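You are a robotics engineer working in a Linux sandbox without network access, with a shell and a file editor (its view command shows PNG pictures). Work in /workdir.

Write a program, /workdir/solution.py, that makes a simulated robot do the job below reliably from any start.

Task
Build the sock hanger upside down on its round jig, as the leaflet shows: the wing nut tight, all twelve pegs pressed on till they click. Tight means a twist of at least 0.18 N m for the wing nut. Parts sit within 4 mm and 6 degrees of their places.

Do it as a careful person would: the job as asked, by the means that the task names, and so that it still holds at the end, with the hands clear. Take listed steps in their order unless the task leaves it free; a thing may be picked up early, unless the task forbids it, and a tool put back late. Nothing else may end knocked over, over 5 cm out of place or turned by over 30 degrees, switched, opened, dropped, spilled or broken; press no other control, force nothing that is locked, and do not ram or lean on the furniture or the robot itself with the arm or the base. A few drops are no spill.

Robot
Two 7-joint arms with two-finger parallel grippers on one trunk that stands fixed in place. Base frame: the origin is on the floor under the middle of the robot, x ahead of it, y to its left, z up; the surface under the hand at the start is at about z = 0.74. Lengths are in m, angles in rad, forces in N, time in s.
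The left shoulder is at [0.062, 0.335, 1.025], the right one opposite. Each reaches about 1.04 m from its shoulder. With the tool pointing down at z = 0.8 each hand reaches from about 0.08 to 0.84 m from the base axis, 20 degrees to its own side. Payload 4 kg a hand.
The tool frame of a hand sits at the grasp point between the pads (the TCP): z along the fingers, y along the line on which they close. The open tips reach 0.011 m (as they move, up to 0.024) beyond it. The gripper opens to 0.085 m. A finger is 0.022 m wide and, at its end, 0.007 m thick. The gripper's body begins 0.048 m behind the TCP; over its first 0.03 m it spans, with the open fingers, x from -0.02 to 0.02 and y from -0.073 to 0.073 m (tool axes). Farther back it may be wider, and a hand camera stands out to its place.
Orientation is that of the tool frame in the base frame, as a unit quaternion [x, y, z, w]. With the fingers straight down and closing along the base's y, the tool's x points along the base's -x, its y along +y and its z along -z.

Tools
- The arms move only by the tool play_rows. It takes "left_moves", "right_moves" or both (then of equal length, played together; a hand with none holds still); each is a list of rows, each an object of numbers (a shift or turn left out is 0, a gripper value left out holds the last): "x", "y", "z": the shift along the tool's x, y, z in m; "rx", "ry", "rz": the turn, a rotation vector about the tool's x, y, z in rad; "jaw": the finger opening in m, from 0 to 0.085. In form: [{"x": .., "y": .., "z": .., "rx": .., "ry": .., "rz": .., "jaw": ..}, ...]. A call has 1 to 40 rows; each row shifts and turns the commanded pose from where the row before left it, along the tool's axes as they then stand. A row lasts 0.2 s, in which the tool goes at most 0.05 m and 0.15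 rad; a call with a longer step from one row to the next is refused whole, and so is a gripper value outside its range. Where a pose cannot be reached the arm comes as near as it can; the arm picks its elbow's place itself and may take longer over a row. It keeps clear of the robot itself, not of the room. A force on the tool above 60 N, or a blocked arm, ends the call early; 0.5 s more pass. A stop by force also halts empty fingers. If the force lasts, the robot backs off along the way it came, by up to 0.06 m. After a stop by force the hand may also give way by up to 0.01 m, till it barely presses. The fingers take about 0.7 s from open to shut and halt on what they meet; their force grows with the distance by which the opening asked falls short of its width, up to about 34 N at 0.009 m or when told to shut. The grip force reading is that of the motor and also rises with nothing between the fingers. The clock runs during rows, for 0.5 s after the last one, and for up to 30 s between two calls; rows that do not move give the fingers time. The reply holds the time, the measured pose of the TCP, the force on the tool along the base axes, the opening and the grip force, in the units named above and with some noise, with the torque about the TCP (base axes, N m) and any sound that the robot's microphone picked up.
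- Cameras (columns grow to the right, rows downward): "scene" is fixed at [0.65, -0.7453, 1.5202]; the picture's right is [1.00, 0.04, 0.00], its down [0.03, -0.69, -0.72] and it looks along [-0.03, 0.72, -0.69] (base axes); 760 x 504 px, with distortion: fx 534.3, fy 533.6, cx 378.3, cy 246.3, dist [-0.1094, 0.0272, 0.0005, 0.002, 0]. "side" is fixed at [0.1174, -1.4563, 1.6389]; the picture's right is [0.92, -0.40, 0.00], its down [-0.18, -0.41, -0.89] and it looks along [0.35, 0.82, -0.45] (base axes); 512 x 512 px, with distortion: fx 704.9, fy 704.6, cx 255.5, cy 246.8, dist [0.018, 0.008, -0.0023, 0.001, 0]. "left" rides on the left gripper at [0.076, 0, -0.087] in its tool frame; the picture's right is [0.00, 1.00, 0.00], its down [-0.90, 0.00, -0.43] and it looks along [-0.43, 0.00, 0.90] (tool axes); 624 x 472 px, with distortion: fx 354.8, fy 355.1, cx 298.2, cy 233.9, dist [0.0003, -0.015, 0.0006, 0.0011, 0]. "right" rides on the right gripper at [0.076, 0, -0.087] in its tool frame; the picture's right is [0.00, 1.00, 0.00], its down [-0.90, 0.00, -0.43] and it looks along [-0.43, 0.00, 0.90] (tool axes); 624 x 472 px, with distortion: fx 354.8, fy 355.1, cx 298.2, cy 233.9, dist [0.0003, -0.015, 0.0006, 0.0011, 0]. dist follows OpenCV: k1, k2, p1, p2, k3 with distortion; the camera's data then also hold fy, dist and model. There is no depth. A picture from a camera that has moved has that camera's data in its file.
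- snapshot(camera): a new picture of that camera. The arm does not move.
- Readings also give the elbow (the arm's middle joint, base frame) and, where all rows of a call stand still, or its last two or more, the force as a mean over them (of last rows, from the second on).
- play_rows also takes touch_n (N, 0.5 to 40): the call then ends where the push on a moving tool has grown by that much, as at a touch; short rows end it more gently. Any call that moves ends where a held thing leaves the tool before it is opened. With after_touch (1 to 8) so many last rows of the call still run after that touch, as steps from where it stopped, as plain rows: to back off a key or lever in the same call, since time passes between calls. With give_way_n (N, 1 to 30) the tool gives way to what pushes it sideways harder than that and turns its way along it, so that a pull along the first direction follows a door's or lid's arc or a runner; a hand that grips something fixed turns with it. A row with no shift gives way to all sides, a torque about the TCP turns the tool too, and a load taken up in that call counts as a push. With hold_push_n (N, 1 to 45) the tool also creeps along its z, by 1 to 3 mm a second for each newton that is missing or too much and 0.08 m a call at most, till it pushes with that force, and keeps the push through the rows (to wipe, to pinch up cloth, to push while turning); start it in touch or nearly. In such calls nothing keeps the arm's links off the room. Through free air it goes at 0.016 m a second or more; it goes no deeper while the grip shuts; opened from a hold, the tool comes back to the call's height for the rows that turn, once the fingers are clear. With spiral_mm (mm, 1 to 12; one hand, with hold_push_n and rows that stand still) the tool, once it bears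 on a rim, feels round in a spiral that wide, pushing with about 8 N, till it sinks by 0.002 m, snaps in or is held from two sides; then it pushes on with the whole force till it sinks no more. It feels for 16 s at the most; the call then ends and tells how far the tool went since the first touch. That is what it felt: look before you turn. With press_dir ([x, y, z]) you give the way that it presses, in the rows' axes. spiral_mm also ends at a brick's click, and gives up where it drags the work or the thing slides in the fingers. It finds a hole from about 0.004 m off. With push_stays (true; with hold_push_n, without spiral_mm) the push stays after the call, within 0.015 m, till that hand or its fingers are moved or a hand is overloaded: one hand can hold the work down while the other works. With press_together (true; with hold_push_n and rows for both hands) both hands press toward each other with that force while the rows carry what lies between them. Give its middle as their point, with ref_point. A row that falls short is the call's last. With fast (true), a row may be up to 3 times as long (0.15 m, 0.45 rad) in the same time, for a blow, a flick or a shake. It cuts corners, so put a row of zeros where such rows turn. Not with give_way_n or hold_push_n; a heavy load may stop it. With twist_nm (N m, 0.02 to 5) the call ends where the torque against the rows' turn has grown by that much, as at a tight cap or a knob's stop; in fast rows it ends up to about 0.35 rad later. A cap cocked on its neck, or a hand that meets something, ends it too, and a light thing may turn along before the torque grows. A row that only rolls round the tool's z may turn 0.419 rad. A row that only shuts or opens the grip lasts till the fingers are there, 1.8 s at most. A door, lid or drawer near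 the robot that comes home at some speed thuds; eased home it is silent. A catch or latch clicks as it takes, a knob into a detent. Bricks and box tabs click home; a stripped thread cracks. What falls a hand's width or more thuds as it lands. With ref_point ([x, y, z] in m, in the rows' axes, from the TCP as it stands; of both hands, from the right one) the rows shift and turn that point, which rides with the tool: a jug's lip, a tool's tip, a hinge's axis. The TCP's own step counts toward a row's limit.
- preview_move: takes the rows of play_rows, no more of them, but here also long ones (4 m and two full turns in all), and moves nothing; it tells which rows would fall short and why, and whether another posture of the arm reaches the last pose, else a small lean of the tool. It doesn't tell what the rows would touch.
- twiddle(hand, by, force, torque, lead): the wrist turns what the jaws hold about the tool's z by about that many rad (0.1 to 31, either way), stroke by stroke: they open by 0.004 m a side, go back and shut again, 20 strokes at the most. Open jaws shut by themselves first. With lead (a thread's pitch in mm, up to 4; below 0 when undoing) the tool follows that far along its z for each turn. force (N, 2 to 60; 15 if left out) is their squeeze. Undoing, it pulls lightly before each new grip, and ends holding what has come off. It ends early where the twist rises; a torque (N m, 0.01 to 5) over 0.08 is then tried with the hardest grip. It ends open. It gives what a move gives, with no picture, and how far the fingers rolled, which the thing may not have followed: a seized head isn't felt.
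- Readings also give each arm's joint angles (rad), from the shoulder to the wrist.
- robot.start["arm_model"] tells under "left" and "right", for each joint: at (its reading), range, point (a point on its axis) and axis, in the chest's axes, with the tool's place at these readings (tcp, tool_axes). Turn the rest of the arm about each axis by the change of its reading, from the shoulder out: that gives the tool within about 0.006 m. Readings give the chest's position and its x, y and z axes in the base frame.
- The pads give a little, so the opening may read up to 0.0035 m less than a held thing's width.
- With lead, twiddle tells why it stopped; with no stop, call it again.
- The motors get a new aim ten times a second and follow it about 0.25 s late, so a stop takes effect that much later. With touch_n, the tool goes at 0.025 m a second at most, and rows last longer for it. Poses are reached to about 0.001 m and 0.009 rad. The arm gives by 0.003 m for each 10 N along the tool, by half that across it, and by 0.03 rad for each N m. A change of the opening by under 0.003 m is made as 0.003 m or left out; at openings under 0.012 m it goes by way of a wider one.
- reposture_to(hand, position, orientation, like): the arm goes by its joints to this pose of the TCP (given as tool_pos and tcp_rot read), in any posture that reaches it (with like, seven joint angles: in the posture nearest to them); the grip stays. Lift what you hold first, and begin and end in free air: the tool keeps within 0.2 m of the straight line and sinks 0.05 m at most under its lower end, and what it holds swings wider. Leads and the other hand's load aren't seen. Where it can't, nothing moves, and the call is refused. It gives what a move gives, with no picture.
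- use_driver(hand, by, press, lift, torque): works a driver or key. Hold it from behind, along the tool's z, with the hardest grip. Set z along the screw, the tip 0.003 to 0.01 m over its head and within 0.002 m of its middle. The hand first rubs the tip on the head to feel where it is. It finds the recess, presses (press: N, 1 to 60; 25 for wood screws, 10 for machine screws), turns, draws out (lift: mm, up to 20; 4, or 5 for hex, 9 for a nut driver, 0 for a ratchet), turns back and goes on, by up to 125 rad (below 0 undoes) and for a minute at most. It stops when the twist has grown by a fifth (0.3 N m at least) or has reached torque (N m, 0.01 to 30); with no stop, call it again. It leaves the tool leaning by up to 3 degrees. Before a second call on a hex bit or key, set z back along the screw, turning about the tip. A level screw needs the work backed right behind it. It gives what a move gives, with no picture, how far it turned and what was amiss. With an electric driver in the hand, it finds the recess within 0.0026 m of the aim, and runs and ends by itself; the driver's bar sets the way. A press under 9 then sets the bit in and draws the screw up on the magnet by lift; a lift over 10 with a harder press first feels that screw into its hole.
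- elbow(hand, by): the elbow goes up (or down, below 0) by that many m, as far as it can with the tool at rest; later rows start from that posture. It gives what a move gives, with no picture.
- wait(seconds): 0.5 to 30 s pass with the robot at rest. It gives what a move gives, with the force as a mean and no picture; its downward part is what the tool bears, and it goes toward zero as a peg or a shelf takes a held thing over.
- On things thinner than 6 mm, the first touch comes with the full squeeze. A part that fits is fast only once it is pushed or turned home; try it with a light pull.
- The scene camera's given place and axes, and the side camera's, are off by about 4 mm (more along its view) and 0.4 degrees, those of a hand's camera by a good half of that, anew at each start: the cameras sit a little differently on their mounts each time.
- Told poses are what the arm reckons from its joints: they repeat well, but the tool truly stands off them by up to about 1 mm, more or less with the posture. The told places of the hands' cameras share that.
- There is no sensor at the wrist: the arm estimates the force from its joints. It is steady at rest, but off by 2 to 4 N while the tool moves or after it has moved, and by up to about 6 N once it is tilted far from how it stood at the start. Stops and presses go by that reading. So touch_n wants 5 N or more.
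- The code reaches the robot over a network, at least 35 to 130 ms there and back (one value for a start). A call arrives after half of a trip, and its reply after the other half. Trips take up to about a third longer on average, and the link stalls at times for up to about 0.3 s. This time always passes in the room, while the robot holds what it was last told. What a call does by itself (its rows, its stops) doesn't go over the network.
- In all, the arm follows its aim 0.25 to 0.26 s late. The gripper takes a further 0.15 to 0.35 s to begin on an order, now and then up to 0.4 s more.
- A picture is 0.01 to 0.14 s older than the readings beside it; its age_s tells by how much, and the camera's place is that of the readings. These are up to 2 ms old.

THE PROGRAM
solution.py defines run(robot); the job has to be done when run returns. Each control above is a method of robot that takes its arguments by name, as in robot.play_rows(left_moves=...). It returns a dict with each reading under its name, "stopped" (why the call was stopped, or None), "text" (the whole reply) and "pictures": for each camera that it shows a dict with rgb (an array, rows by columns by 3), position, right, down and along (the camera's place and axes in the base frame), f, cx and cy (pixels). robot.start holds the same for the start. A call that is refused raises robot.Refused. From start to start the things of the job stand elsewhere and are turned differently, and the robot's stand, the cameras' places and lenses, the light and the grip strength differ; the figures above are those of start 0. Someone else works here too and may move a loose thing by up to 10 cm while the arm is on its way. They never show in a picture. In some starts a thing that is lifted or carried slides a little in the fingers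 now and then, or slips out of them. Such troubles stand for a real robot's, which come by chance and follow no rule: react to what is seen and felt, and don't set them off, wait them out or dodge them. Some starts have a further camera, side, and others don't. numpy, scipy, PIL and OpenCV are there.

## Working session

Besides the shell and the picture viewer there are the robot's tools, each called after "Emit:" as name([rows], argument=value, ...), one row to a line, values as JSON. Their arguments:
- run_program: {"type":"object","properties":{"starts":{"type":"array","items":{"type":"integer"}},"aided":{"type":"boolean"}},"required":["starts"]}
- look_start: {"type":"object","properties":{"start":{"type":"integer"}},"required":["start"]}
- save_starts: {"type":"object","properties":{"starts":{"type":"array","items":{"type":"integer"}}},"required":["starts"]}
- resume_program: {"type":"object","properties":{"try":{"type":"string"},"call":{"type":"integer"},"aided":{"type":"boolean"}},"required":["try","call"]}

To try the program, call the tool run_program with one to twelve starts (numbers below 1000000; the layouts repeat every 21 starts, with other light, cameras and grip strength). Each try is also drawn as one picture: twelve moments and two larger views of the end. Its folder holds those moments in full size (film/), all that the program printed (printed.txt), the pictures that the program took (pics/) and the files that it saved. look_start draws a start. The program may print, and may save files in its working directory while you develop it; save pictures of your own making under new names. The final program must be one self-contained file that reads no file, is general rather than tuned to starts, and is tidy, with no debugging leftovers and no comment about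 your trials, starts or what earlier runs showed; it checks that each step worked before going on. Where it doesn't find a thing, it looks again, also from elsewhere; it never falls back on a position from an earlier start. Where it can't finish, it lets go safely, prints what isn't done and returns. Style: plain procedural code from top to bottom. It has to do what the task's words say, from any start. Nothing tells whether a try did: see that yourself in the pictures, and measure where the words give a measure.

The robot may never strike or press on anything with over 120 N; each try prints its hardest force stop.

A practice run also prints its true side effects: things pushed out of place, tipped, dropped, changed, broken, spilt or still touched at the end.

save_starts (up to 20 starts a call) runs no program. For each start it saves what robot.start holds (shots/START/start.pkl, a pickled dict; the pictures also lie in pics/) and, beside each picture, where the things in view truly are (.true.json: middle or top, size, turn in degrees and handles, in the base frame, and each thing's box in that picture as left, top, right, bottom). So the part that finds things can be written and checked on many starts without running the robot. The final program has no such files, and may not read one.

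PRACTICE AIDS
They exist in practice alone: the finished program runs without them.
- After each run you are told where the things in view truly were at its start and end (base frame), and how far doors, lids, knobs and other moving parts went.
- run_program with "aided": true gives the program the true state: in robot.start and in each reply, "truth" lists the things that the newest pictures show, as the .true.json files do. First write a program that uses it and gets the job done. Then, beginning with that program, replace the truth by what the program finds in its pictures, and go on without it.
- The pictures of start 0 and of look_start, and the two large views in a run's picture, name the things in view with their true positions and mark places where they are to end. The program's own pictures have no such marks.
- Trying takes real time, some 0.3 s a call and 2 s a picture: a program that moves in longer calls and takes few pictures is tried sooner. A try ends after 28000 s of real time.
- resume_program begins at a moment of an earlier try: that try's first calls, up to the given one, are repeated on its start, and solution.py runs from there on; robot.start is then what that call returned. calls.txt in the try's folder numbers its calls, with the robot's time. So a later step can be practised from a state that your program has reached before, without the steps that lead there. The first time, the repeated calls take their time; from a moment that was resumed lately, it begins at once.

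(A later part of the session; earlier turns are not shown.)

```bash
cd /workdir; wc -l src/*; cat src/a_base.py src/b_models.py src/c_vision.py
```

```text
  162 src/a_base.py
  141 src/b_models.py
  229 src/c_vision.py
  143 src/d_motion.py
  223 src/e_find.py
  215 src/f_plan.py
  188 src/g_handle.py
  239 src/h_job.py
   86 src/z_debug.py
 1626 total
"""Builds the sock hanger on its jig: six arms, the cover, the wing nut, then the inner and the outer pegs.

Every part is found in the hand cameras' pictures by fitting its shape to the edges seen there.
Poses are 4 x 4 matrices in the base frame; lengths are in m, except that shapes are drawn in mm.
"""
import functools
import itertools

import cv2
import numpy as np
from scipy.ndimage import minimum_filter1d
from scipy.spatial.transform import Rotation

MM = 0.001
DEG = np.pi / 180
UP = np.array([0.0, 0.0, 1.0])


# ---------------------------------------------------------------- frames

def frame(position=(0, 0, 0), rotvec=(0, 0, 0)):
    pose = np.eye(4)
    pose[:3, :3] = cv2.Rodrigues(np.array(rotvec, float))[0]
    pose[:3, 3] = position
    return pose


def spin(angle):
    return frame(rotvec=(0, 0, angle))


def raised(pose, height):
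    return frame(height * UP) @ pose


def inv(pose):
    back = np.eye(4)
    back[:3, :3] = pose[:3, :3].T
    back[:3, 3] = -pose[:3, :3].T @ pose[:3, 3]
    return back


def apply(pose, points):
    return np.asarray(points, float) @ pose[:3, :3].T + pose[:3, 3]


def rotvec_of(pose):
    return Rotation.from_matrix(pose[:3, :3]).as_rotvec()


def length(vectors):
    return np.linalg.norm(vectors, axis=-1)


def unit(vectors):
    return vectors / np.maximum(length(vectors), 1e-12)[..., None]


def azimuth(vector):
    return np.arctan2(vector[1], vector[0])


def level_way(angle):
    return np.array([np.cos(angle), np.sin(angle), 0.0])


def yaw_of(pose):
    return azimuth(pose[:3, 0])


def is_upright(pose, within=18 * DEG):
    return pose[2, 2] > np.cos(within)


def without(items, item):
    return [other for other in items if other is not item]


def nearest_turn(angle, wanted, period=2 * np.pi):
    return angle + period * np.round((wanted - angle) / period)


# ---------------------------------------------------------------- shapes

def circle(radius, x=0.0, y=0.0, corners=16):
    angles = 2 * np.pi * np.arange(corners) / corners
    return np.stack([x + radius * np.cos(angles), y + radius * np.sin(angles)], 1)


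def turned(outline, angle):
    return np.array(outline, float) @ spin(angle)[:2, :2].T


def loop(outline, z):
    return [(x, y, z) for x, y in list(outline) + [outline[0]]]


def prism(outline, low, high, top=None):
    return np.array([loop(outline, low)[:-1], loop(outline if top is None else top, high)[:-1]], float)


def box(x0, x1, y0, y1, low, high):
    return prism([(x0, y0), (x1, y0), (x1, y1), (x0, y1)], low, high)


def plate(profile, half_thickness, side=1):
    """A flat solid drawn in the x-z plane, mirrored in x where side is -1."""
    return prism(profile, -half_thickness, half_thickness)[..., [0, 2, 1]] * (side, 1, 1)


def shape(solids=(), lines=()):
    """A body made of convex solids (two rings of corners each) and of lines that show on it."""
    corners, edges, sides, planes, starts, marks = [], [], [], [], [], []
    for solid in solids:
        count, first, face = solid.shape[1], len(corners), len(planes)
        low, high = solid * MM
        normals = np.r_[np.cross(np.roll(low, -1, 0) - high, np.roll(high, -1, 0) - low),
                        [np.cross(ring, np.roll(ring, -1, 0)).sum(0) for ring in (low, high)]]
        anchors = np.r_[low, low[:1], high[:1]]
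        normals = unit(normals * np.sign(((anchors - solid.mean((0, 1)) * MM) * normals).sum(1))[:, None])
        starts.append(face)
        planes += list(np.c_[normals, -(normals * anchors).sum(1)])
        corners += list(low) + list(high)
        for i in range(count):
            j = (i + 1) % count
            edges += [(first + i, first + j), (first + count + i, first + count + j), (first + j, first + count + j)]
            sides += [(face + i, face + count), (face + i, face + count + 1), (face + i, face + j)]
    dots = [np.linspace(corners[a], corners[b], int(length(corners[a] - corners[b]) / (6 * MM)) + 2) for a, b in edges]
    dots += [solid.mean((0, 1))[None] * MM for solid in solids]
    for line in lines:
        marks += [(len(corners) + i, len(corners) + i + 1) for i in range(len(line) - 1)]
        corners += list(np.array(line, float) * MM)
    return {"solids": [solid.reshape(-1, 3) * MM for solid in solids], "corners": np.array(corners),
            "edges": np.array(edges, int).reshape(-1, 2), "sides": np.array(sides, int).reshape(-1, 2),
            "planes": np.array(planes).reshape(-1, 4), "starts": np.array(starts, int),
            "marks": np.array(marks, int).reshape(-1, 2),
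            "dots": np.unique(np.concatenate(dots + [np.zeros((0, 3))]).round(5), axis=0)}


def first_hit(body, eye, points):
    """Where the rays from the eye to the points first meet the body, as a share of their length."""
    if not body["solids"] or not len(points):
        return np.full(len(points), np.inf)
    normals = body["planes"][:, :3]
    rate = (points - eye) @ normals.T
    share = -(normals @ eye + body["planes"][:, 3]) / np.where(np.abs(rate) < 1e-12, 1e-12, rate)
    enter = np.maximum.reduceat(np.where(rate <= -1e-12, share, 0), body["starts"], axis=1)
    leave = np.minimum.reduceat(np.where(rate > -1e-12, share, np.inf), body["starts"], axis=1)
    return np.where(enter < leave, enter, np.inf).min(1)


def gap_between(body, pose, other, other_pose, enough=0.02):
    """The free space between two bodies, counted up to enough; below zero where they overlap."""
    gap = enough
    for solid, dots, relative in ((body, other["dots"], inv(pose) @ other_pose),
                                  (other, body["dots"], inv(other_pose) @ pose)):
        dots = apply(relative, dots)
        dots = dots[((dots > solid["corners"].min(0) - enough) & (dots < solid["corners"].max(0) + enough)).all(1)]
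        if len(dots):
            heights = dots @ solid["planes"][:, :3].T + solid["planes"][:, 3]
            gap = min(gap, np.maximum.reduceat(heights, solid["starts"], axis=1).min())
    return gap


# ---------------------------------------------------------------- the hanger's parts and the jig

JIG_HEIGHT = 82.5 * MM
JIG_RADIUS = 154 * MM
PIN_RADIUS = 21 * MM
BOLT_TOP = 34.9 * MM
ARM_HEIGHT = 11 * MM
STUD_TOP = 20.2 * MM
STUDS = (63.5 * MM, 116 * MM)
COVER_HEIGHT = 9.2 * MM
PEG_HEIGHT = 68 * MM
BOARD_HEIGHT = 10.5 * MM


def hub_shape():
    block = [(28.35, -6.8), (37.3, -12.4), (39.4, 0), (37.3, 12.4), (28.35, 6.8)]
    blocks = [turned(block, (30 + 60 * k) * DEG) for k in range(6)]
    pins = circle(PIN_RADIUS / MM, corners=6)
    solids = [prism(outline, 0, 7.46) for outline in blocks]
    solids += [prism(circle(3, *pin, corners=8), 0, 9.9) for pin in pins] + [prism(circle(4), 0, 33.9)]
    lines = [loop(outline, 7.46) for outline in blocks] + [loop(circle(2.13, *pin, corners=12), 10.9) for pin in pins]
    return shape(solids, lines + [loop(circle(3.06, corners=12), 34.9)])


def jig_shape():
    """The round top, with one of its three legs toward the robot."""
    legs = circle(-121, corners=3)
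    return shape([prism(circle(JIG_RADIUS / MM, corners=48), -13, 0)]
                 + [prism(circle(14, *leg, corners=8), -79, -13) for leg in legs]
                 + [prism(circle(28, *leg, corners=12), -82.5, -79) for leg in legs])


def arm_shapes():
    """The whole arm; then its top and its two flanks alone, as only the face that is up stands out in a picture."""
    def studs(radius):
        return [prism(circle(radius, x / MM, corners=12), 10.7, 19.9) for x in STUDS]

    return ([shape([prism(circle(7.05), low, 10.7), box(5.5, 129.7, -6.27, 6.27, low, 10.7), *studs(2.8)], [loop(circle(3.6), 10.3)])
             for low in (0, 10)]
            + [shape([box(-4.5, 129.7, side * 5.5, side * 6.27, 0.2, 10.7), *studs(2.3)]) for side in (1, -1)])


def peg_shape():
    solids = [prism(circle(6.63), 0, 10.5), box(-2, 2, -4.7, 4.7, 10.5, 38)]
    lever = [[(8.6, 13.2), (11, 13.6), (7.4, 38.3), (2, 38.3)], [(0, 38.3), (7.4, 38.3), (7.2, 55.3), (0, 55.3)],
             [(0, 55.3), (7.2, 55.3), (3.7, 66.7), (2.9, 67.9), (0, 64.3)]]
    lips = [[(side * 3.1, -5.3, 67.9), (side * 3.1, 5.3, 67.9)] for side in (-1, 1)]
    return shape(solids + [plate(profile, 5.8, side) for profile in lever for side in (-1, 1)], lips)


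def nut_shape():
    wing = [(7, 2.4), (16.2, 5.6), (21.8, 14.1), (20.3, 21.8), (14.1, 21.8), (7, 12.8)]
    solids = [prism(circle(8.1, corners=24), 0, 12.4, circle(8.8, corners=24))]
    return shape(solids + [plate(wing, 2.24, side) for side in (-1, 1)], [loop(circle(4.3), 11.7)])


def cover_shape():
    return shape([prism(circle(26.5, corners=48), 0, 9.2)], [loop(circle(4.5), 8.5)])


def excess(more, less, low, high):
    return np.clip(((more - less) / (more + less + 20) - low) / (high - low), 0, 1)


def tints(rgb):
    """For each colour of part, a picture that is about 1 higher on such a part than beside it."""
    red, green, blue = np.moveaxis(rgb, 2, 0)
    return {"red": excess(red, green + np.maximum(green - blue, 0), 0.04, 0.28), "blue": excess(blue, red, 0.08, 0.35),
            "yellow": excess(green, blue, 0.15, 0.6), "white": np.log(rgb.min(2) + 10) / 0.4}


def lying(tip, roll):
    return frame(rotvec=(tip * DEG, 0, 0)) @ spin(roll * DEG)


# Of each kind of part: "period" is the turn after which it looks the same, "turns" are the ways in which it may sit
# in its place, and "rests" those in which it may lie about. "grips" are points (mm) to move it by. A fallen one is
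# stood up by its "pinch" (point, width) and rights itself from a tilt of "slack" degrees.
ARM_BODY, *ARM_FACES = arm_shapes()
HUB = {"name": "hub", "body": hub_shape(), "tint": None}
HUB_DISC = {"name": "hub", "body": shape([prism(circle(41, corners=48), 0, 6)]), "tint": "blue", "period": 6 * DEG,
            "middle": (0, 0, 3 * MM)}
ARM = {"name": "arm", "count": 6, "body": ARM_BODY, "tint": "white", "middle": (61 * MM, 0, 5.5 * MM),
       "period": 360 * DEG, "turns": [0], "rests": [np.eye(4), lying(90, 0), lying(-90, 0)],
       "grips": [(48, 0, 6), (84, 0, 6), (63.5, 0, 18)], "pinch": ((63.5, 0, 23), 0.0056), "slack": 35}
COVER = {"name": "cover", "count": 1, "body": cover_shape(), "tint": "blue", "middle": (0, 0, 4.6 * MM),
         "period": 6 * DEG, "turns": range(0, 360, 30), "rests": [np.eye(4)],
         "grips": [(0, 0, 4.6)], "pinch": ((0, 0, 4.6), 0.053), "slack": 40}
NUT = {"name": "wing nut", "count": 1, "body": nut_shape(), "tint": "yellow", "middle": (0, 0, 9 * MM),
       "period": 180 * DEG, "turns": range(0, 360, 15), "rests": [np.eye(4), lying(87, 17), lying(87, -17), lying(108, 0)],
       "grips": [(0, 0, 7), (20, 0, 18), (-20, 0, 18)], "pinch": ((0, 0, 16), 0.0425), "slack": 12}
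PEG = {"name": "peg", "count": 12, "body": peg_shape(), "tint": "red", "middle": (0, 0, 34 * MM),
       "period": 180 * DEG, "turns": [0, 180], "rests": [np.eye(4), lying(91, 0), lying(95, 90)],
       "grips": [(0, 0, 48), (0, 0, 30), (0, 0, 62), (0, 0, 5)], "pinch": ((0, 0, 48), 0.014), "slack": 0}
JIG = jig_shape()
BOARD_PATCH = shape([box(-30, 30, -30, 30, -10.5, -4), prism(circle(2.6, corners=8), -4, 9)])


# ---------------------------------------------------------------- the hands

OPEN = 0.085
MOUNT = frame((0.0755, 0, -0.0872), (0, -25.5 * DEG, 0)) @ spin(90 * DEG)


def tip_length(opening):
    """How far the finger tips reach beyond the TCP; they swing on links."""
    return np.sqrt(0.05715 ** 2 - (opening / 2 - 0.0055) ** 2) - 0.03275


def finger_solids(opening):
    inner, tip = opening / 2 / MM, tip_length(opening) / MM
    links = [(inner + 3, tip - 38), (inner + 14, tip - 37), (inner + 33, tip - 44), (68, -70), (7, -84)]
    links = np.array([[(side * (14.5 + 0.085 * (tip - 37 - z)), y, z) for y, z in links] for side in (-1, 1)])
    finger = [box(-11, 11, inner, inner + 7, tip - 38, tip), box(-9, 9, inner + 7, inner + 13.5, tip - 40, tip - 6), links]
    palm = plate([(-20, -48), (20, -48), (43, -85), (-43, -85)], 16)[..., [1, 0, 2]]
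    return [solid * (1, side, 1) for solid in finger for side in (-1, 1)] + [palm]


@functools.lru_cache(maxsize=None)
def hand_shape(opening):
    camera = plate([(35, -127), (77, -116), (99, -106), (89, -83), (64, -93), (35, -115)], 16)
    return shape(finger_solids(opening) + [camera, box(-20, 20, -68, 68, -100, -70), box(-57, -30, -20, 20, -122, -84),
                                           prism(circle(40, corners=12), -350, -100), box(30, 80, -48, 48, -172, -138)])


def pads_shape():
    """The edges of the two wide open pads, as the hand's own camera sees them."""
    lines, tip, root = [], 10.8, -26.6
    for side in (-1, 1):
        face, seam, back = side * 42.55, side * 44.05, side * 49.15
        lines += [[(11, back, tip - 3), (11, back, root + 1)], [(11, seam, tip - 3), (11, seam, root + 1)],
                  [(11, back - 0.7 * side, root), (11, seam + 0.7 * side, root)],
                  [(-11, face, tip - 4), (-11, face, root + 1)], [(8, face, tip), (-8, face, tip)],
                  [(-11, face + 0.4 * side, root), (-11, face + 2.5 * side, root)],
                  [(10.5, back - side, tip - 2.8), (10.5, face + side, tip - 2.8)]]
    return shape(lines=lines)


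PADS = {"name": "pads", "body": pads_shape(), "tint": None}


# ---------------------------------------------------------------- fitting shapes to pictures

OUTLINE_BIAS = 0.4  # pixels by which blur and glare may move a whole outline in or out
ALL_WAYS = circle(1, corners=24)[:12]


def make_view(picture, hand):
    told = np.eye(4)
    left, _, right = np.linalg.svd(np.array([picture["right"], picture["down"], picture["along"]]).T)
    told[:3, :3], told[:3, 3] = left @ right, picture["position"]
    tool = told @ inv(MOUNT)
    rgb = cv2.GaussianBlur(np.asarray(picture["rgb"], np.float32), (0, 0), 0.6)
    return {"rgb": rgb, "tints": tints(rgb), "tool": tool, "camera": tool @ hand["mount error"] @ MOUNT,
            "focal": np.array([picture["f"], picture.get("fy", picture["f"])]), "centre": (picture["cx"], picture["cy"]),
            "dist": picture.get("dist", np.zeros(5)), "fingers": shape(finger_solids(hand["opening"]))}


def project(view, points):
    seen = apply(inv(view["camera"]), points)
    flat = np.clip(seen[..., :2] / np.maximum(seen[..., 2:], 1e-3), -1.6, 1.6)
    x, y = flat[..., 0], flat[..., 1]
    k1, k2, p1, p2, k3 = view["dist"]
    r2 = x * x + y * y
    gain = 1 + r2 * (k1 + r2 * (k2 + r2 * k3))
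    return np.stack([x * gain + 2 * p1 * x * y + p2 * (r2 + 2 * x * x),
                     y * gain + p1 * (r2 + 2 * y * y) + 2 * p2 * x * y], -1) * view["focal"] + view["centre"]


def in_picture(view, pixels, border=0):
    return ((pixels > border) & (pixels < np.array(view["rgb"].shape[1::-1]) - 1 - border)).all(-1)


def sample(image, pixels, border=cv2.BORDER_REPLICATE):
    if not pixels.size:
        return np.zeros(pixels.shape[:-1] + image.shape[2:], np.float32)
    return cv2.remap(image, pixels.astype(np.float32), None, cv2.INTER_LINEAR, borderMode=border)


def visible_edges(view, part, pose, others):
    """Points, 3 pixels apart, on the lines and the outline of a part, with the way across the edge at each."""
    body = ARM_FACES[np.argmax([pose[2, 2], pose[2, 1], -pose[2, 1]])] if part is ARM else part["body"]
    eye = apply(inv(pose), view["camera"][:3, 3])
    facing = body["planes"][:, :3] @ eye + body["planes"][:, 3] > 0
    outline = (facing[body["sides"][:, 0]] != facing[body["sides"][:, 1]]) & (part["tint"] is not None)
    pairs = np.r_[body["edges"][outline], body["marks"]]
    outward = np.r_[body["planes"][body["sides"][outline], :3].sum(1), np.zeros((len(body["marks"]), 3))]
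    pixels = project(view, apply(pose, body["corners"]))
    spans = np.minimum(length(pixels[pairs[:, 0]] - pixels[pairs[:, 1]]), 600)
    ends = np.cumsum(spans)
    at = np.arange(1.5, ends[-1], 3.0)
    which = np.searchsorted(ends, at)
    first, last = body["corners"][pairs[which, 0]], body["corners"][pairs[which, 1]]
    points = last + (first - last) * ((ends[which] - at) / spans[which])[:, None]
    distance = length(points - eye)
    across = unit(np.cross(last - first, points - eye)) * (distance / view["focal"][0])[:, None]
    across *= np.where((across * outward[which]).sum(1) < 0, -1, 1)[:, None]
    on_outline = which < outline.sum()
    free = np.isinf(np.minimum(first_hit(body, eye, points + 0.7 * across), first_hit(body, eye, points + 2.5 * across)))
    keep = np.where(on_outline, free, first_hit(body, eye, points) > 1 - MM / distance)
    for other, other_pose, same_colour in others:
        relative = inv(other_pose) @ pose
        for side in (-3, 3):
            hit = first_hit(other, apply(relative, eye), apply(relative, points[keep] + side * across[keep]))
            keep[keep] = np.isinf(hit) if same_colour else hit > 1 - MM / distance[keep]
    where = project(view, apply(pose, points))
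    normal = project(view, apply(pose, points + across)) - where
    along = unit(project(view, apply(pose, points + 1e-4 * unit(last - first))) - where)
    normal = unit(normal - along * (normal * along).sum(1, keepdims=True))
    keep &= in_picture(view, where, 4)
    return {"points": points[keep], "where": where[keep], "normal": normal[keep], "outline": on_outline[keep],
            "leeway": np.maximum(1, 0.55 * MM * view["focal"][0] / distance[keep])}


def match_edges(view, part, edges, width):
    """For each edge point, the pixel on the picture's edge that goes with it, and how much that counts."""
    steps = np.arange(-width - 2, width + 2.01, 0.5)
    normal = edges["normal"]
    line = edges["where"][:, None] + steps[None, :, None] * normal[:, None]
    profile = sum(sample(view["rgb"], line + k * normal[:, None, ::-1] * (-1, 1)) for k in (-1, 0, 1)) / 3
    slope = length(profile[:, 2:] - profile[:, :-2]) / np.sqrt(profile.mean((1, 2)) / 120 + 0.05)[:, None]
    if part["tint"]:
        tint = np.pad(sample(view["tints"][part["tint"]], line), ((0, 0), (3, 3)), "edge")
        slope *= np.where(edges["outline"][:, None], np.clip((tint[:, :-8] - tint[:, 8:]) / 0.25, 0, 1), 1)
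    middle, steps = slope[:, 1:-1], steps[2:-2]
    merit = middle / (middle + 25)
    rows = np.arange(len(normal))
    shifts = np.mgrid[-width:width + 1, -width:width + 1].reshape(2, -1).T
    shifts = shifts[length(shifts) <= width]
    votes = merit[rows, np.round((shifts @ normal.T - steps[0]) * 2).astype(int)].sum(1)
    expected = normal @ shifts[np.argmax(votes * (1 - 0.2 * (length(shifts) / width) ** 2))]
    merit *= (middle >= slope[:, :-2]) & (middle >= slope[:, 2:])
    merit *= np.exp(-0.5 * ((steps - expected[:, None]) / (1 + width / 3)) ** 2)
    best = merit.argmax(1)
    before, peak, after = (slope[rows, best + k] for k in range(3))
    offset = steps[best] + 0.25 * np.clip((before - after) / np.minimum(before - 2 * peak + after, -1e-6), -1, 1)
    weight = np.where(merit[rows, best] > 0, np.clip((peak - 4) / 12, 0, 1), 0)
    return edges["where"] + offset[:, None] * normal, weight


def fit(sights, poses_for, spread, widths, ways=ALL_WAYS):
    """Sets unknowns, expected within their spread of zero, so that modelled edges meet those in the pictures.

    Each sight is (view, part, bodies that may hide it); poses_for gives each sight's pose for the unknowns.
    Gives the unknowns and, for each sight, the share of its edges that fit (in the worst of the ways) and their number.
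    """
    x = np.zeros(len(spread))
    for width in widths:
        found = []
        for (view, part, others), pose in zip(sights, poses_for(x * spread)):
            edges = visible_edges(view, part, pose, others)
            found.append((view, edges, *match_edges(view, part, edges, width)))
        if not any(len(weight) for *_, weight in found):
            return x * spread, np.zeros(len(sights)), np.zeros(len(sights))

        def misses(unknowns):
            return np.concatenate([((project(view, apply(pose, edges["points"])) - target) * edges["normal"]).sum(1)
                                   for (view, edges, target, _), pose in zip(found, poses_for(unknowns * spread))])

        weight = np.concatenate([weight for *_, weight in found])
        miss = misses(x)
        slopes = np.stack([(misses(x + 0.01 * step) - miss) / 0.01 for step in np.eye(len(x))], 1)
        outlines = np.concatenate([edges["outline"] for _, edges, _, _ in found])
        slopes = np.c_[slopes, OUTLINE_BIAS * outlines]
        trust = weight
        for scale in np.geomspace(width, max(0.35, width / 8), 8):
            change = -np.linalg.solve(slopes.T @ (slopes * trust[:, None]) + np.eye(len(x) + 1),
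                                      slopes.T @ (trust * miss) + np.r_[x, 0])
            trust = weight / (1 + ((miss + slopes @ change) / scale) ** 2)
        x = x + change[:-1]
    leeway = np.concatenate([edges["leeway"] for _, edges, _, _ in found])
    counts = np.array([len(weight) for *_, weight in found])
    good = np.split(weight * (np.abs(miss + slopes @ change) < leeway), np.cumsum(counts)[:-1])
    facing = [(edges["normal"] @ ways.T) ** 2 for _, edges, _, _ in found]
    shares = [((fits @ faces + 1.5 * fits.sum() / (len(fits) + 6)) / (faces.sum(0) + 1.5)).min() for fits, faces in zip(good, facing)]
    return x * spread, np.array(shares), counts


def best_fit(result):
    return result[1]


def locate(views, part, pose, spread, others=(), pivot=None, widths=(10, 6, 3, 2, 2), ways=ALL_WAYS):
    """Refines a part's pose; spread is in mm and degrees about the pivot. Also gives the share of edges that fit."""
    pivot = frame(apply(pose, part.get("middle", (0, 0, 0)))) if pivot is None else pivot

    def poses_for(x):
        return [pivot @ frame(x[:3] * MM, x[3:] * DEG) @ inv(pivot) @ pose] * len(views)

    sights = [(view, part, [(view["fingers"], view["tool"], False), *others]) for view in views]
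    x, shares, counts = fit(sights, poses_for, np.array(spread, float), widths, ways)
    return poses_for(x)[0], np.average(shares, weights=counts + 1)


# ---------------------------------------------------------------- searching pictures for parts

CELL = 2 * MM


def paint(image, outlines, value):
    for corners in outlines:
        cv2.fillConvexPoly(image, cv2.convexHull(np.round(corners * 16).astype(np.int32)), value, cv2.LINE_8, 4)
    return image


def footprint(body, pose, size):
    """The body seen from straight above, less its hole, on a grid of 2 * size + 1 cells a side."""
    def cells(points):
        return (apply(pose, points)[:, :2] / CELL + size) * 4 + 1.5

    image = paint(np.zeros((8 * size + 4,) * 2, np.float32), [cells(solid) for solid in body["solids"]], 1)
    if len(body["marks"]) > 2 and is_upright(pose):
        paint(image, [cells(body["corners"][body["marks"][:, 0]])], 0)
    return cv2.resize(image, None, fx=0.25, fy=0.25, interpolation=cv2.INTER_AREA)


def likely_places(view, part, rest, floor, screens):
    """Poses, best first, in which the part's footprint matches its colour; it lies as rest says, on this floor."""
    free = np.ones(view["rgb"].shape[:2], np.float32)
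    for body, pose in [(view["fingers"], view["tool"]), *screens]:
        paint(free, [project(view, apply(pose, solid)) for solid in body["solids"]], 0)
    free = cv2.erode(free, np.ones((5, 5), np.uint8))
    eye, axis = view["camera"][:3, 3], view["camera"][:3, 2]
    half = min(0.36, 1.1 * (eye[2] - floor) + 0.04)
    steps = np.arange(-half, half, CELL)
    grid = np.stack([*np.meshgrid(steps, steps), 0 * np.outer(steps, steps)], -1)
    grid += eye + axis * (floor - eye[2]) / min(axis[2], -0.7) * (1, 1, 0) + UP * (floor - eye[2])
    corners = apply(rest, part["body"]["corners"])
    height = np.ptp(corners[:, 2])
    layers = [project(view, grid + UP * z) for z in np.arange(7 * MM, max(height - 0.015, 8 * MM), 0.02)]
    known = np.min([sample(free, layer, cv2.BORDER_CONSTANT) for layer in layers], 0)
    tint = np.min([sample(view["tints"][part["tint"]], layer) for layer in layers], 0)
    tint -= tint.mean()
    centred = frame(-np.r_[apply(rest, part["middle"])[:2], corners[:, 2].min()]) @ rest
    size = int(length(apply(centred, part["body"]["corners"])[:, :2]).max() / CELL) + 5
    best, best_turn = np.zeros_like(tint), np.zeros_like(tint)
    period = part["period"] if is_upright(rest) else 2 * np.pi
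    for turn in np.arange(0, period - 1e-6, 5 * DEG if size > 25 else 15 * DEG):
        inside = footprint(part["body"], spin(turn) @ centred, size)
        window = cv2.dilate(inside, cv2.getStructuringElement(cv2.MORPH_ELLIPSE, (9, 9)))
        count, total, squares, covered, on_part = (
            cv2.filter2D(image, -1, kernel, borderType=cv2.BORDER_CONSTANT)
            for image, kernel in ((known, window), (known * tint, window), (known * tint * tint, window),
                                  (known, inside), (known * tint, inside)))
        count = np.maximum(count, 1)
        variance = np.maximum(covered - covered ** 2 / count, 1) * (np.abs(squares - total ** 2 / count) + 0.03 * count)
        match = (on_part - covered * total / count) / np.sqrt(variance) * np.clip(covered / inside.sum() / 0.7, 0, 1)
        best_turn = np.where(match > best, turn, best_turn)
        best = np.maximum(best, match)
    peaks = np.argwhere((best == cv2.dilate(best, np.ones((11, 11), np.uint8))) & (best > 0.45))
    return [frame(grid[i, j]) @ spin(best_turn[i, j]) @ centred for i, j in sorted(peaks, key=lambda p: -best[tuple(p)])]


def search(view, part, rest, floor, screens):
    """Poses in which the view may show a whole part of this kind, lying as rest says on this floor."""
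    middle, others = frame(part["middle"]), [(body, pose, False) for body, pose in screens]
    if part is ARM:
        tries = [frame((slide, 0, 0)) for slide in (-7 * MM, 0, 7 * MM)]
    elif part is PEG and is_upright(rest):
        tries = [spin(turn * DEG) for turn in range(0, 180, 30)]
    else:
        tries = [np.eye(4)]
    found = []
    for place in likely_places(view, part, rest, floor, screens)[:20]:
        fits = [locate([view], part, place @ middle @ change @ inv(middle), (3, 3, 0.3, 0.2, 0.2, 10), others,
                       widths=(5, 3, 2, 2)) for change in tries]
        found.append(max(fits, key=best_fit)[0])
    return [pose for pose in found if in_picture(view, project(view, apply(pose, part["body"]["corners"]))).all()]
```

```bash
cd /workdir; cat src/d_motion.py src/e_find.py
```

```text
# ---------------------------------------------------------------- moving a hand

DOWNWARD = np.diag([-1.0, 1.0, -1.0, 1.0])
WRIST = (0, 0, -0.3095)
EASY_REACH, FULL_REACH = 0.724, 0.7315


class Stuck(Exception):
    """The job cannot go on."""


def hand_pose(position, yaw, pitch=0.0):
    """Fingers down, the camera looking along yaw; a positive pitch leans the wrist to the camera's side."""
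    return frame(position, (0, 0, yaw)) @ frame(rotvec=(0, -pitch, 0)) @ DOWNWARD


def split(pose):
    """A tool pose as six numbers that blend well: position, lean about x and y, and yaw."""
    lean = unit(np.cross(UP, -pose[:3, 2])) * np.arccos(np.clip(-pose[2, 2], -1, 1))
    return np.r_[pose[:3, 3], lean[:2], yaw_of(frame(rotvec=-lean) @ pose @ DOWNWARD)]


def join(numbers):
    return frame(numbers[:3], (*numbers[3:5], 0)) @ spin(numbers[5]) @ DOWNWARD


def blend(start, goal, turn=None, step=0.04):
    """Poses from start to goal, a row apart; turn is the change of yaw, the short way if left out."""
    first, last = split(start), split(goal)
    last[5] = nearest_turn(last[5], first[5] + (turn or 0))
    change = last - first
    count = int(max(length(change[:3]) / step, (length(change[3:5]) + abs(change[5])) / 0.14)) + 1
    return [join(first + change * k / count) for k in range(1, count + 1)]


def stretch(hand, pose):
    return length(apply(pose, WRIST) - hand["shoulder"])


def bearing(hand, pose):
    return azimuth(apply(pose, WRIST) - hand["shoulder"])


def within_reach(hand, pose):
    """The pose, drawn level toward the shoulder as far as the arm needs."""
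    out = apply(pose, WRIST) - hand["shoulder"]
    spare = np.sqrt(max(FULL_REACH ** 2 - out[2] ** 2, 0.04)) - length(out[:2])
    return frame(min(spare, 0) * level_way(azimuth(out))) @ pose


def take_readings(job, reply):
    for name in ("left", "right"):
        job[name].update(pose=frame(reply[name + "_tool_pos"], Rotation.from_quat(reply[name + "_tcp_rot"]).as_rotvec()),
                         opening=reply[name + "_opening"], roll=reply[name + "_joint angles"][6],
                         force=np.array(reply[name + "_force"]))
    job["heard"] += "".join(line for line in reply.get("text", "").splitlines() if line.startswith("heard"))
    return reply


def play(job, hand, rows, **options):
    for start in range(0, len(rows), 40):
        reply = take_readings(job, job["robot"].play_rows(**{hand["name"] + "_moves": rows[start:start + 40]}, **options))
        if reply["stopped"]:
            break
    return reply


def rows_through(start, poses, step=0.045):
    rows = []
    for goal in poses:
        for pose in blend(start, goal, step=step):
            change = inv(start) @ pose
            rows.append(dict(zip(("x", "y", "z", "rx", "ry", "rz"), np.r_[change[:3, 3], rotvec_of(change)].tolist())))
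            start = pose
    return rows


def move(job, hand, *poses, jaw=None, step=0.045, **options):
    """Takes the tool through the poses and lets it come to rest."""
    rows = rows_through(hand["pose"], poses, step) + [{"x": 0.0}] * 2
    if jaw is not None:
        rows[0]["jaw"] = jaw
    return play(job, hand, rows, **options)


def set_jaw(job, hand, opening):
    return play(job, hand, [{"jaw": opening}])


def wound_yaw(hand):
    """The tool's yaw, with whole turns counted as the last joint is wound."""
    return nearest_turn(split(hand["pose"])[5], bearing(hand, hand["pose"]) + np.pi + hand["roll sense"] * hand["roll"])


def roll(job, hand, angle, step=0.4, **options):
    """Turns the tool about its own axis, clockwise as seen from above."""
    count = int(abs(angle) / step) + 1
    return play(job, hand, [{"rz": angle / count}] * count + [{"x": 0.0}], **options)


def carry_lift(job, pose, load):
    """How far the tool has to rise for the fingers and their load to pass over everything."""
    points = [(x, y, 0.025) for x in (-0.012, 0.012) for y in (-0.05, 0.05)] + [(0.1, 0, -0.08)]
    if load:
        points = np.r_[points, apply(inv(load["grasp"]), load["part"]["body"]["corners"])]
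    return max(0.0, job["ceiling"] - apply(pose, points)[:, 2].min())


def way_across(job, hand, goal):
    """Poses over everything, from above the hand to above the goal, turning the way that the last joint's range allows."""
    turn = nearest_turn(split(goal)[5], bearing(hand, goal) + np.pi) - wound_yaw(hand)
    start, end = (raised(pose, carry_lift(job, pose, hand["load"])) for pose in (hand["pose"], goal))
    return [within_reach(hand, raised(pose, carry_lift(job, pose, hand["load"]))) for pose in [start] + blend(start, end, turn)]


def travel(job, hand, goal, jaw):
    """Takes the empty hand up, across and down to the goal."""
    move(job, hand, *way_across(job, hand, goal), within_reach(hand, goal), jaw=jaw)


def park(job, hand):
    travel(job, hand, hand_pose(hand["shoulder"] * (1, 1.2, 1) + (0.36, 0, 0.03), np.pi), OPEN)


def change_hands(job):
    """Parks the hand that is at work and gives the work to the other one."""
    park(job, job["hand"])
    job["hand"] = job["left"] if job["hand"] is job["right"] else job["right"]


def look(job, hand):
    view = make_view(job["robot"].snapshot(camera=hand["name"])["pictures"][hand["name"]], hand)
    hand["pose"] = view["tool"]
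    return view


def look_from(job, hand, target, distance, swing=0.0, pitch=-22 * DEG, lean=0.0):
    """A picture with the target in the part of the view that the fingers leave free; lean takes it from the side."""
    pose = hand_pose(target, azimuth(hand["shoulder"] - target) + swing, pitch) @ frame(rotvec=(lean, 0, 0))
    travel(job, hand, pose @ frame(-MOUNT[:3, 3] - distance * np.array([-0.24, 0, 0.97])), OPEN)
    return look(job, hand)


# ---------------------------------------------------------------- keeping track of the hanger

GOOD_FIT = 0.55


def find_hub(job, hand):
    """Finds the hub, and from it and the open pads how this hand's camera really sits."""
    floor = job["table"] + JIG_HEIGHT
    guesses = [job["hub"][:2, 3]] * 2 if "hub" in job else []
    for x, y in guesses + [(0.68, 0), (0.62, 0.15), (0.62, -0.15), (0.78, 0), (0.55, 0)]:
        places = [job["hub"]] if guesses else likely_places(
            look_from(job, hand, np.array([x, y, floor]), 0.3), HUB_DISC, np.eye(4), floor, [])
        guesses = guesses[1:]
        if not places:
            continue
        views = [look_from(job, hand, places[0][:3, 3], 0.17, swing * DEG) for swing in (-50, 50)]
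        hub, share = max((locate(views[:1], HUB, places[0] @ spin(turn * DEG), (4, 4, 8, 0.2, 0.2, 6), widths=(20, 10, 5, 2))
                          for turn in range(0, 60, 12)), key=best_fit)

        def frames(x):
            return [frame(six[:3] * MM, six[3:] * DEG) for six in x.reshape(-1, 6)]

        def poses_for(x):
            shift, mount, *slack = frames(x)
            return ([view["tool"] @ inv(error @ mount) @ inv(view["tool"]) @ hub @ shift for view, error in zip(views, slack)]
                    + [view["tool"] @ inv(mount) for view in views])

        sights = [(view, HUB, [(view["fingers"], view["tool"], False)]) for view in views] + [(view, PADS, []) for view in views]
        spread = np.r_[3, 3, 3, 0.1, 0.1, 3, 2.5, 2.5, 2.5, 0.3, 0.3, 0.3, [0.3, 0.3, 0.3, 0.1, 0.1, 0.05] * 2]
        x, shares, _ = fit(sights, poses_for, spread, (28, 18, 10, 5, 3, 2, 2))
        if shares.min() > GOOD_FIT:
            shift, hand["mount error"], *_ = frames(x)
            job["hub"] = frame((hub @ shift)[:3, 3]) @ spin(yaw_of(hub @ shift))
            job["table"] = job["hub"][2, 3] - JIG_HEIGHT
            job["ceiling"] = job["hub"][2, 3] + BOLT_TOP + 0.008
            return
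    raise Stuck("the hub was not found")


def new_place(part, seat, on=None):
    """A place for a part, on the hub or on another part; play is how the part stands off it once it is in."""
    return {"part": part, "seat": seat, "on": on, "play": np.eye(4)}


def where(job, place):
    return where(job, place["on"]) @ place["seat"] @ place["play"] if place else job["hub"]


def built(job, part):
    return [place for place in job["built"] if place["part"] is part]


def built_bodies(job, besides=None):
    return [(place["part"]["body"], where(job, place)) for place in without(job["built"], besides)]


def jig_body(job, sunk=0.0):
    return JIG, frame(job["hub"][:3, 3] - sunk * UP)


def screening(bodies):
    return [(body, pose, False) for body, pose in bodies]


def follow_hub(job, view, hidden_by=()):
    """Notes where the hub now stands in the jig, and the arms and the cover on the hub: all of them have some play.

    Gives the share of edges that fit, for the hub and for each of those parts.
    """
    places = built(job, ARM) + built(job, COVER)

    def plays_for(x):
        return [frame((a * MM, b * MM, 0), (0, 0, yaw_of(place["play"]) + turn * DEG))
                for place, (a, b, turn) in zip(places, x[4:].reshape(-1, 3))]

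    def poses_for(x):
        hub = job["hub"] @ frame(x[:3] * MM, (0, 0, x[3] * DEG))
        return [hub] + [hub @ place["seat"] @ play for place, play in zip(places, plays_for(x))]

    in_front = [(view["fingers"], view["tool"]), *hidden_by]
    sights = [(view, place["part"] if place else HUB, screening(in_front + built_bodies(job, place))) for place in [None] + places]
    spread = np.r_[1.5, 1.5, 1.2, 1.5, [0.25, 0.25, 1.5] * len(places)]
    x, shares, _ = max((fit(sights, poses_for, spread, widths) for widths in ((6, 3, 2, 2), (16, 10, 6, 3, 2, 2))),
                       key=lambda result: result[1].sum())
    if shares.max() > 0.4:
        job["hub"] = raised(poses_for(x)[0], -x[2] * MM)
        for place, play in zip(places, plays_for(x)):
            place["play"] = play
    return shares


# ---------------------------------------------------------------- finding loose parts

ON_FLOOR = (3, 3, 0.4, 0.15, 0.15, 5)
ANYHOW = (4, 4, 8, 10, 10, 10)


def middle_of(thing):
    return apply(thing["pose"], thing["part"]["middle"])


def bottom_of(thing):
    return apply(thing["pose"], thing["part"]["body"]["corners"])[:, 2].min()


def on_jig(job, thing):
    return bottom_of(thing) > job["hub"][2, 3] - 0.02 and off_centre(job, middle_of(thing)) < JIG_RADIUS + 0.01


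def off_centre(job, point):
    return length(point[:2] - job["hub"][:2, 3])


def loose(job, part):
    return [thing for thing in job["loose"] if thing["part"] is part]


def loose_bodies(job, besides=None):
    return [(thing["part"]["body"], thing["pose"]) for thing in without(job["loose"], besides)]


def missing(job, part):
    return part["count"] - len(built(job, part)) - len(loose(job, part))


def note_things(job, part, found):
    """Adds finds to the loose things; of two that overlap, the one that fits its pictures better stays."""
    for pose, share in sorted(found, key=best_fit, reverse=True):
        find = {"part": part, "pose": pose, "share": share}
        middle, height = middle_of(find), bottom_of(find) - job["table"] - JIG_HEIGHT * on_jig(job, find)
        if (share < (0.4 if part is PEG and is_upright(pose) else GOOD_FIT)
                or not -5 * MM < height < 0.025 or middle[0] < 0.45 or length(middle[:2]) > 1.05
                or any(gap_between(part["body"], pose, body, place) < -2.5 * MM for body, place in built_bodies(job))):
            continue
        rivals = [thing for thing in loose(job, part) if gap_between(part["body"], pose, part["body"], thing["pose"]) < -1.5 * MM]
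        if all(share > thing["share"] for thing in rivals):
            job["loose"] = functools.reduce(without, rivals, job["loose"]) + [find]


def scan(job, views, part, thorough):
    """Notes the parts of this kind that the views show upright; if thorough, any new ones, however and wherever they lie."""
    known = built_bodies(job) + (loose_bodies(job) if thorough else [])
    rests = part["rests"] if thorough else [np.eye(4)]
    heights = [0] + [BOARD_HEIGHT] * (thorough or part is PEG) + [JIG_HEIGHT] * thorough
    for rest, height, view in itertools.product(rests, heights, views):
        floor, screens, found = job["table"] + height, known + [jig_body(job)] * (height < JIG_HEIGHT), []
        for pose in search(view, part, rest, floor, screens):
            settled, share = locate(views, part, pose, ON_FLOOR, screening(screens), widths=(4, 2, 2))
            found.append((raised(settled, floor - bottom_of({"part": part, "pose": settled})), share))
            if thorough and share < 0.75:
                propped, share = locate(views, part, pose, ANYHOW, screening(screens), widths=(16, 10, 6, 3, 2, 2))
                found.append((propped, share - 0.1))
        note_things(job, part, found)


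def beside_jig(job, hand, ahead, aside):
    """A point of the table on the hand's own side of the jig."""
    return job["hub"][:3, 3] + (ahead, np.sign(hand["shoulder"][1]) * aside, -JIG_HEIGHT)


def lookouts(job, hand):
    """Where to look for a missing part, as (target, swing, pitch): from above, then under the jig, then from aside."""
    centre, side, lost_at = job["hub"][:3, 3], np.sign(hand["shoulder"][1]), job["lost at"]
    targets = [centre] + [beside_jig(job, hand, *place) for place in ((-0.08, 0.26), (0.13, 0.24), (0, 0.45))]
    under = [centre + 0.11 * level_way(side * way * DEG) - JIG_HEIGHT * UP for way in (150, 100, 70)]
    if lost_at is not None:
        targets, under = (sorted(points, key=lambda point: length((point - lost_at)[:2])) for points in (targets, under))
    first = [lost_at] if lost_at is not None and side * lost_at[1] > -JIG_RADIUS else []
    return ([(target, (0, 40, -40)[len(job["tried"]) % 3] * DEG, -22 * DEG) for target in first]
            + [(target, 0, -22 * DEG) for target in targets]
            + [(target, azimuth(centre - target) - azimuth(hand["shoulder"] - target), 25 * DEG) for target in under]
            + [(target, swing * DEG, -22 * DEG) for target in targets[:3] for swing in (60, -60)])


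def hunt(job, hand, part):
    """Looks for the parts of this kind that are missing, first where one was lost, then all round on the hand's side."""
    def look_round(target, swing, pitch, further):
        height = JIG_HEIGHT * (off_centre(job, target) < JIG_RADIUS and target[2] > job["table"] + 0.05)
        target = np.r_[target[:2], job["table"] + height]
        views = [look_from(job, hand, target, job["ceiling"] - target[2] + further, swing, pitch + more * DEG, lean * DEG)
                 for more, lean in ((0, 25), (17, 0), (0, -25))]
        scan(job, views, part, True)

    for target, swing, pitch in lookouts(job, hand):
        if missing(job, part) <= 0:
            break
        known = job["loose"]
        look_round(target, swing, pitch, 0.14 if target is job["lost at"] else 0.19)
        for thing in functools.reduce(without, known, job["loose"]):
            if length((middle_of(thing) - target)[:2]) > 0.05:
                job["loose"] = without(job["loose"], thing)
                look_round(middle_of(thing), swing, pitch, 0.14)
    job["lost at"] = None


def survey(job, hand, parts):
    """Finds the parts of these kinds that are laid out on the hand's side of the jig, and the board under the pegs."""
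    for ahead, aside, pitch in ((-0.08, 0.28, -16), (0.13, 0.26, -24)):
        views = [look_from(job, hand, beside_jig(job, hand, ahead, aside), 0.34, 0, pitch * DEG, lean * DEG)
                 for lean in (0, -20 * np.sign(hand["shoulder"][1]))]
        for part in parts:
            scan(job, views, part, False)
    for part in parts:
        hunt(job, hand, part)
    job["board"] = [(BOARD_PATCH, frame(thing["pose"][:3, 3])) for thing in loose(job, PEG) if bottom_of(thing) > job["table"] + 5 * MM]


def note_loss(job, position, thing=None):
    job["lost at"], job["loose"] = position, without(job["loose"], thing)


def look_again(job, hand, thing):
    """Refines a loose thing's pose from where the hand stands. False if it is not there."""
    others = screening(built_bodies(job) + ([] if on_jig(job, thing) else [jig_body(job)]))
    others += [(other["part"]["body"], other["pose"], other["part"] is thing["part"]) for other in without(job["loose"], thing)]
    pose, share = locate([look(job, hand)], thing["part"], thing["pose"], ON_FLOOR, others)
    if share < 0.33:
        note_loss(job, middle_of(thing), thing)
        return False
    thing["pose"] = raised(pose, thing["pose"][2, 3] - pose[2, 3])
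    return True
```

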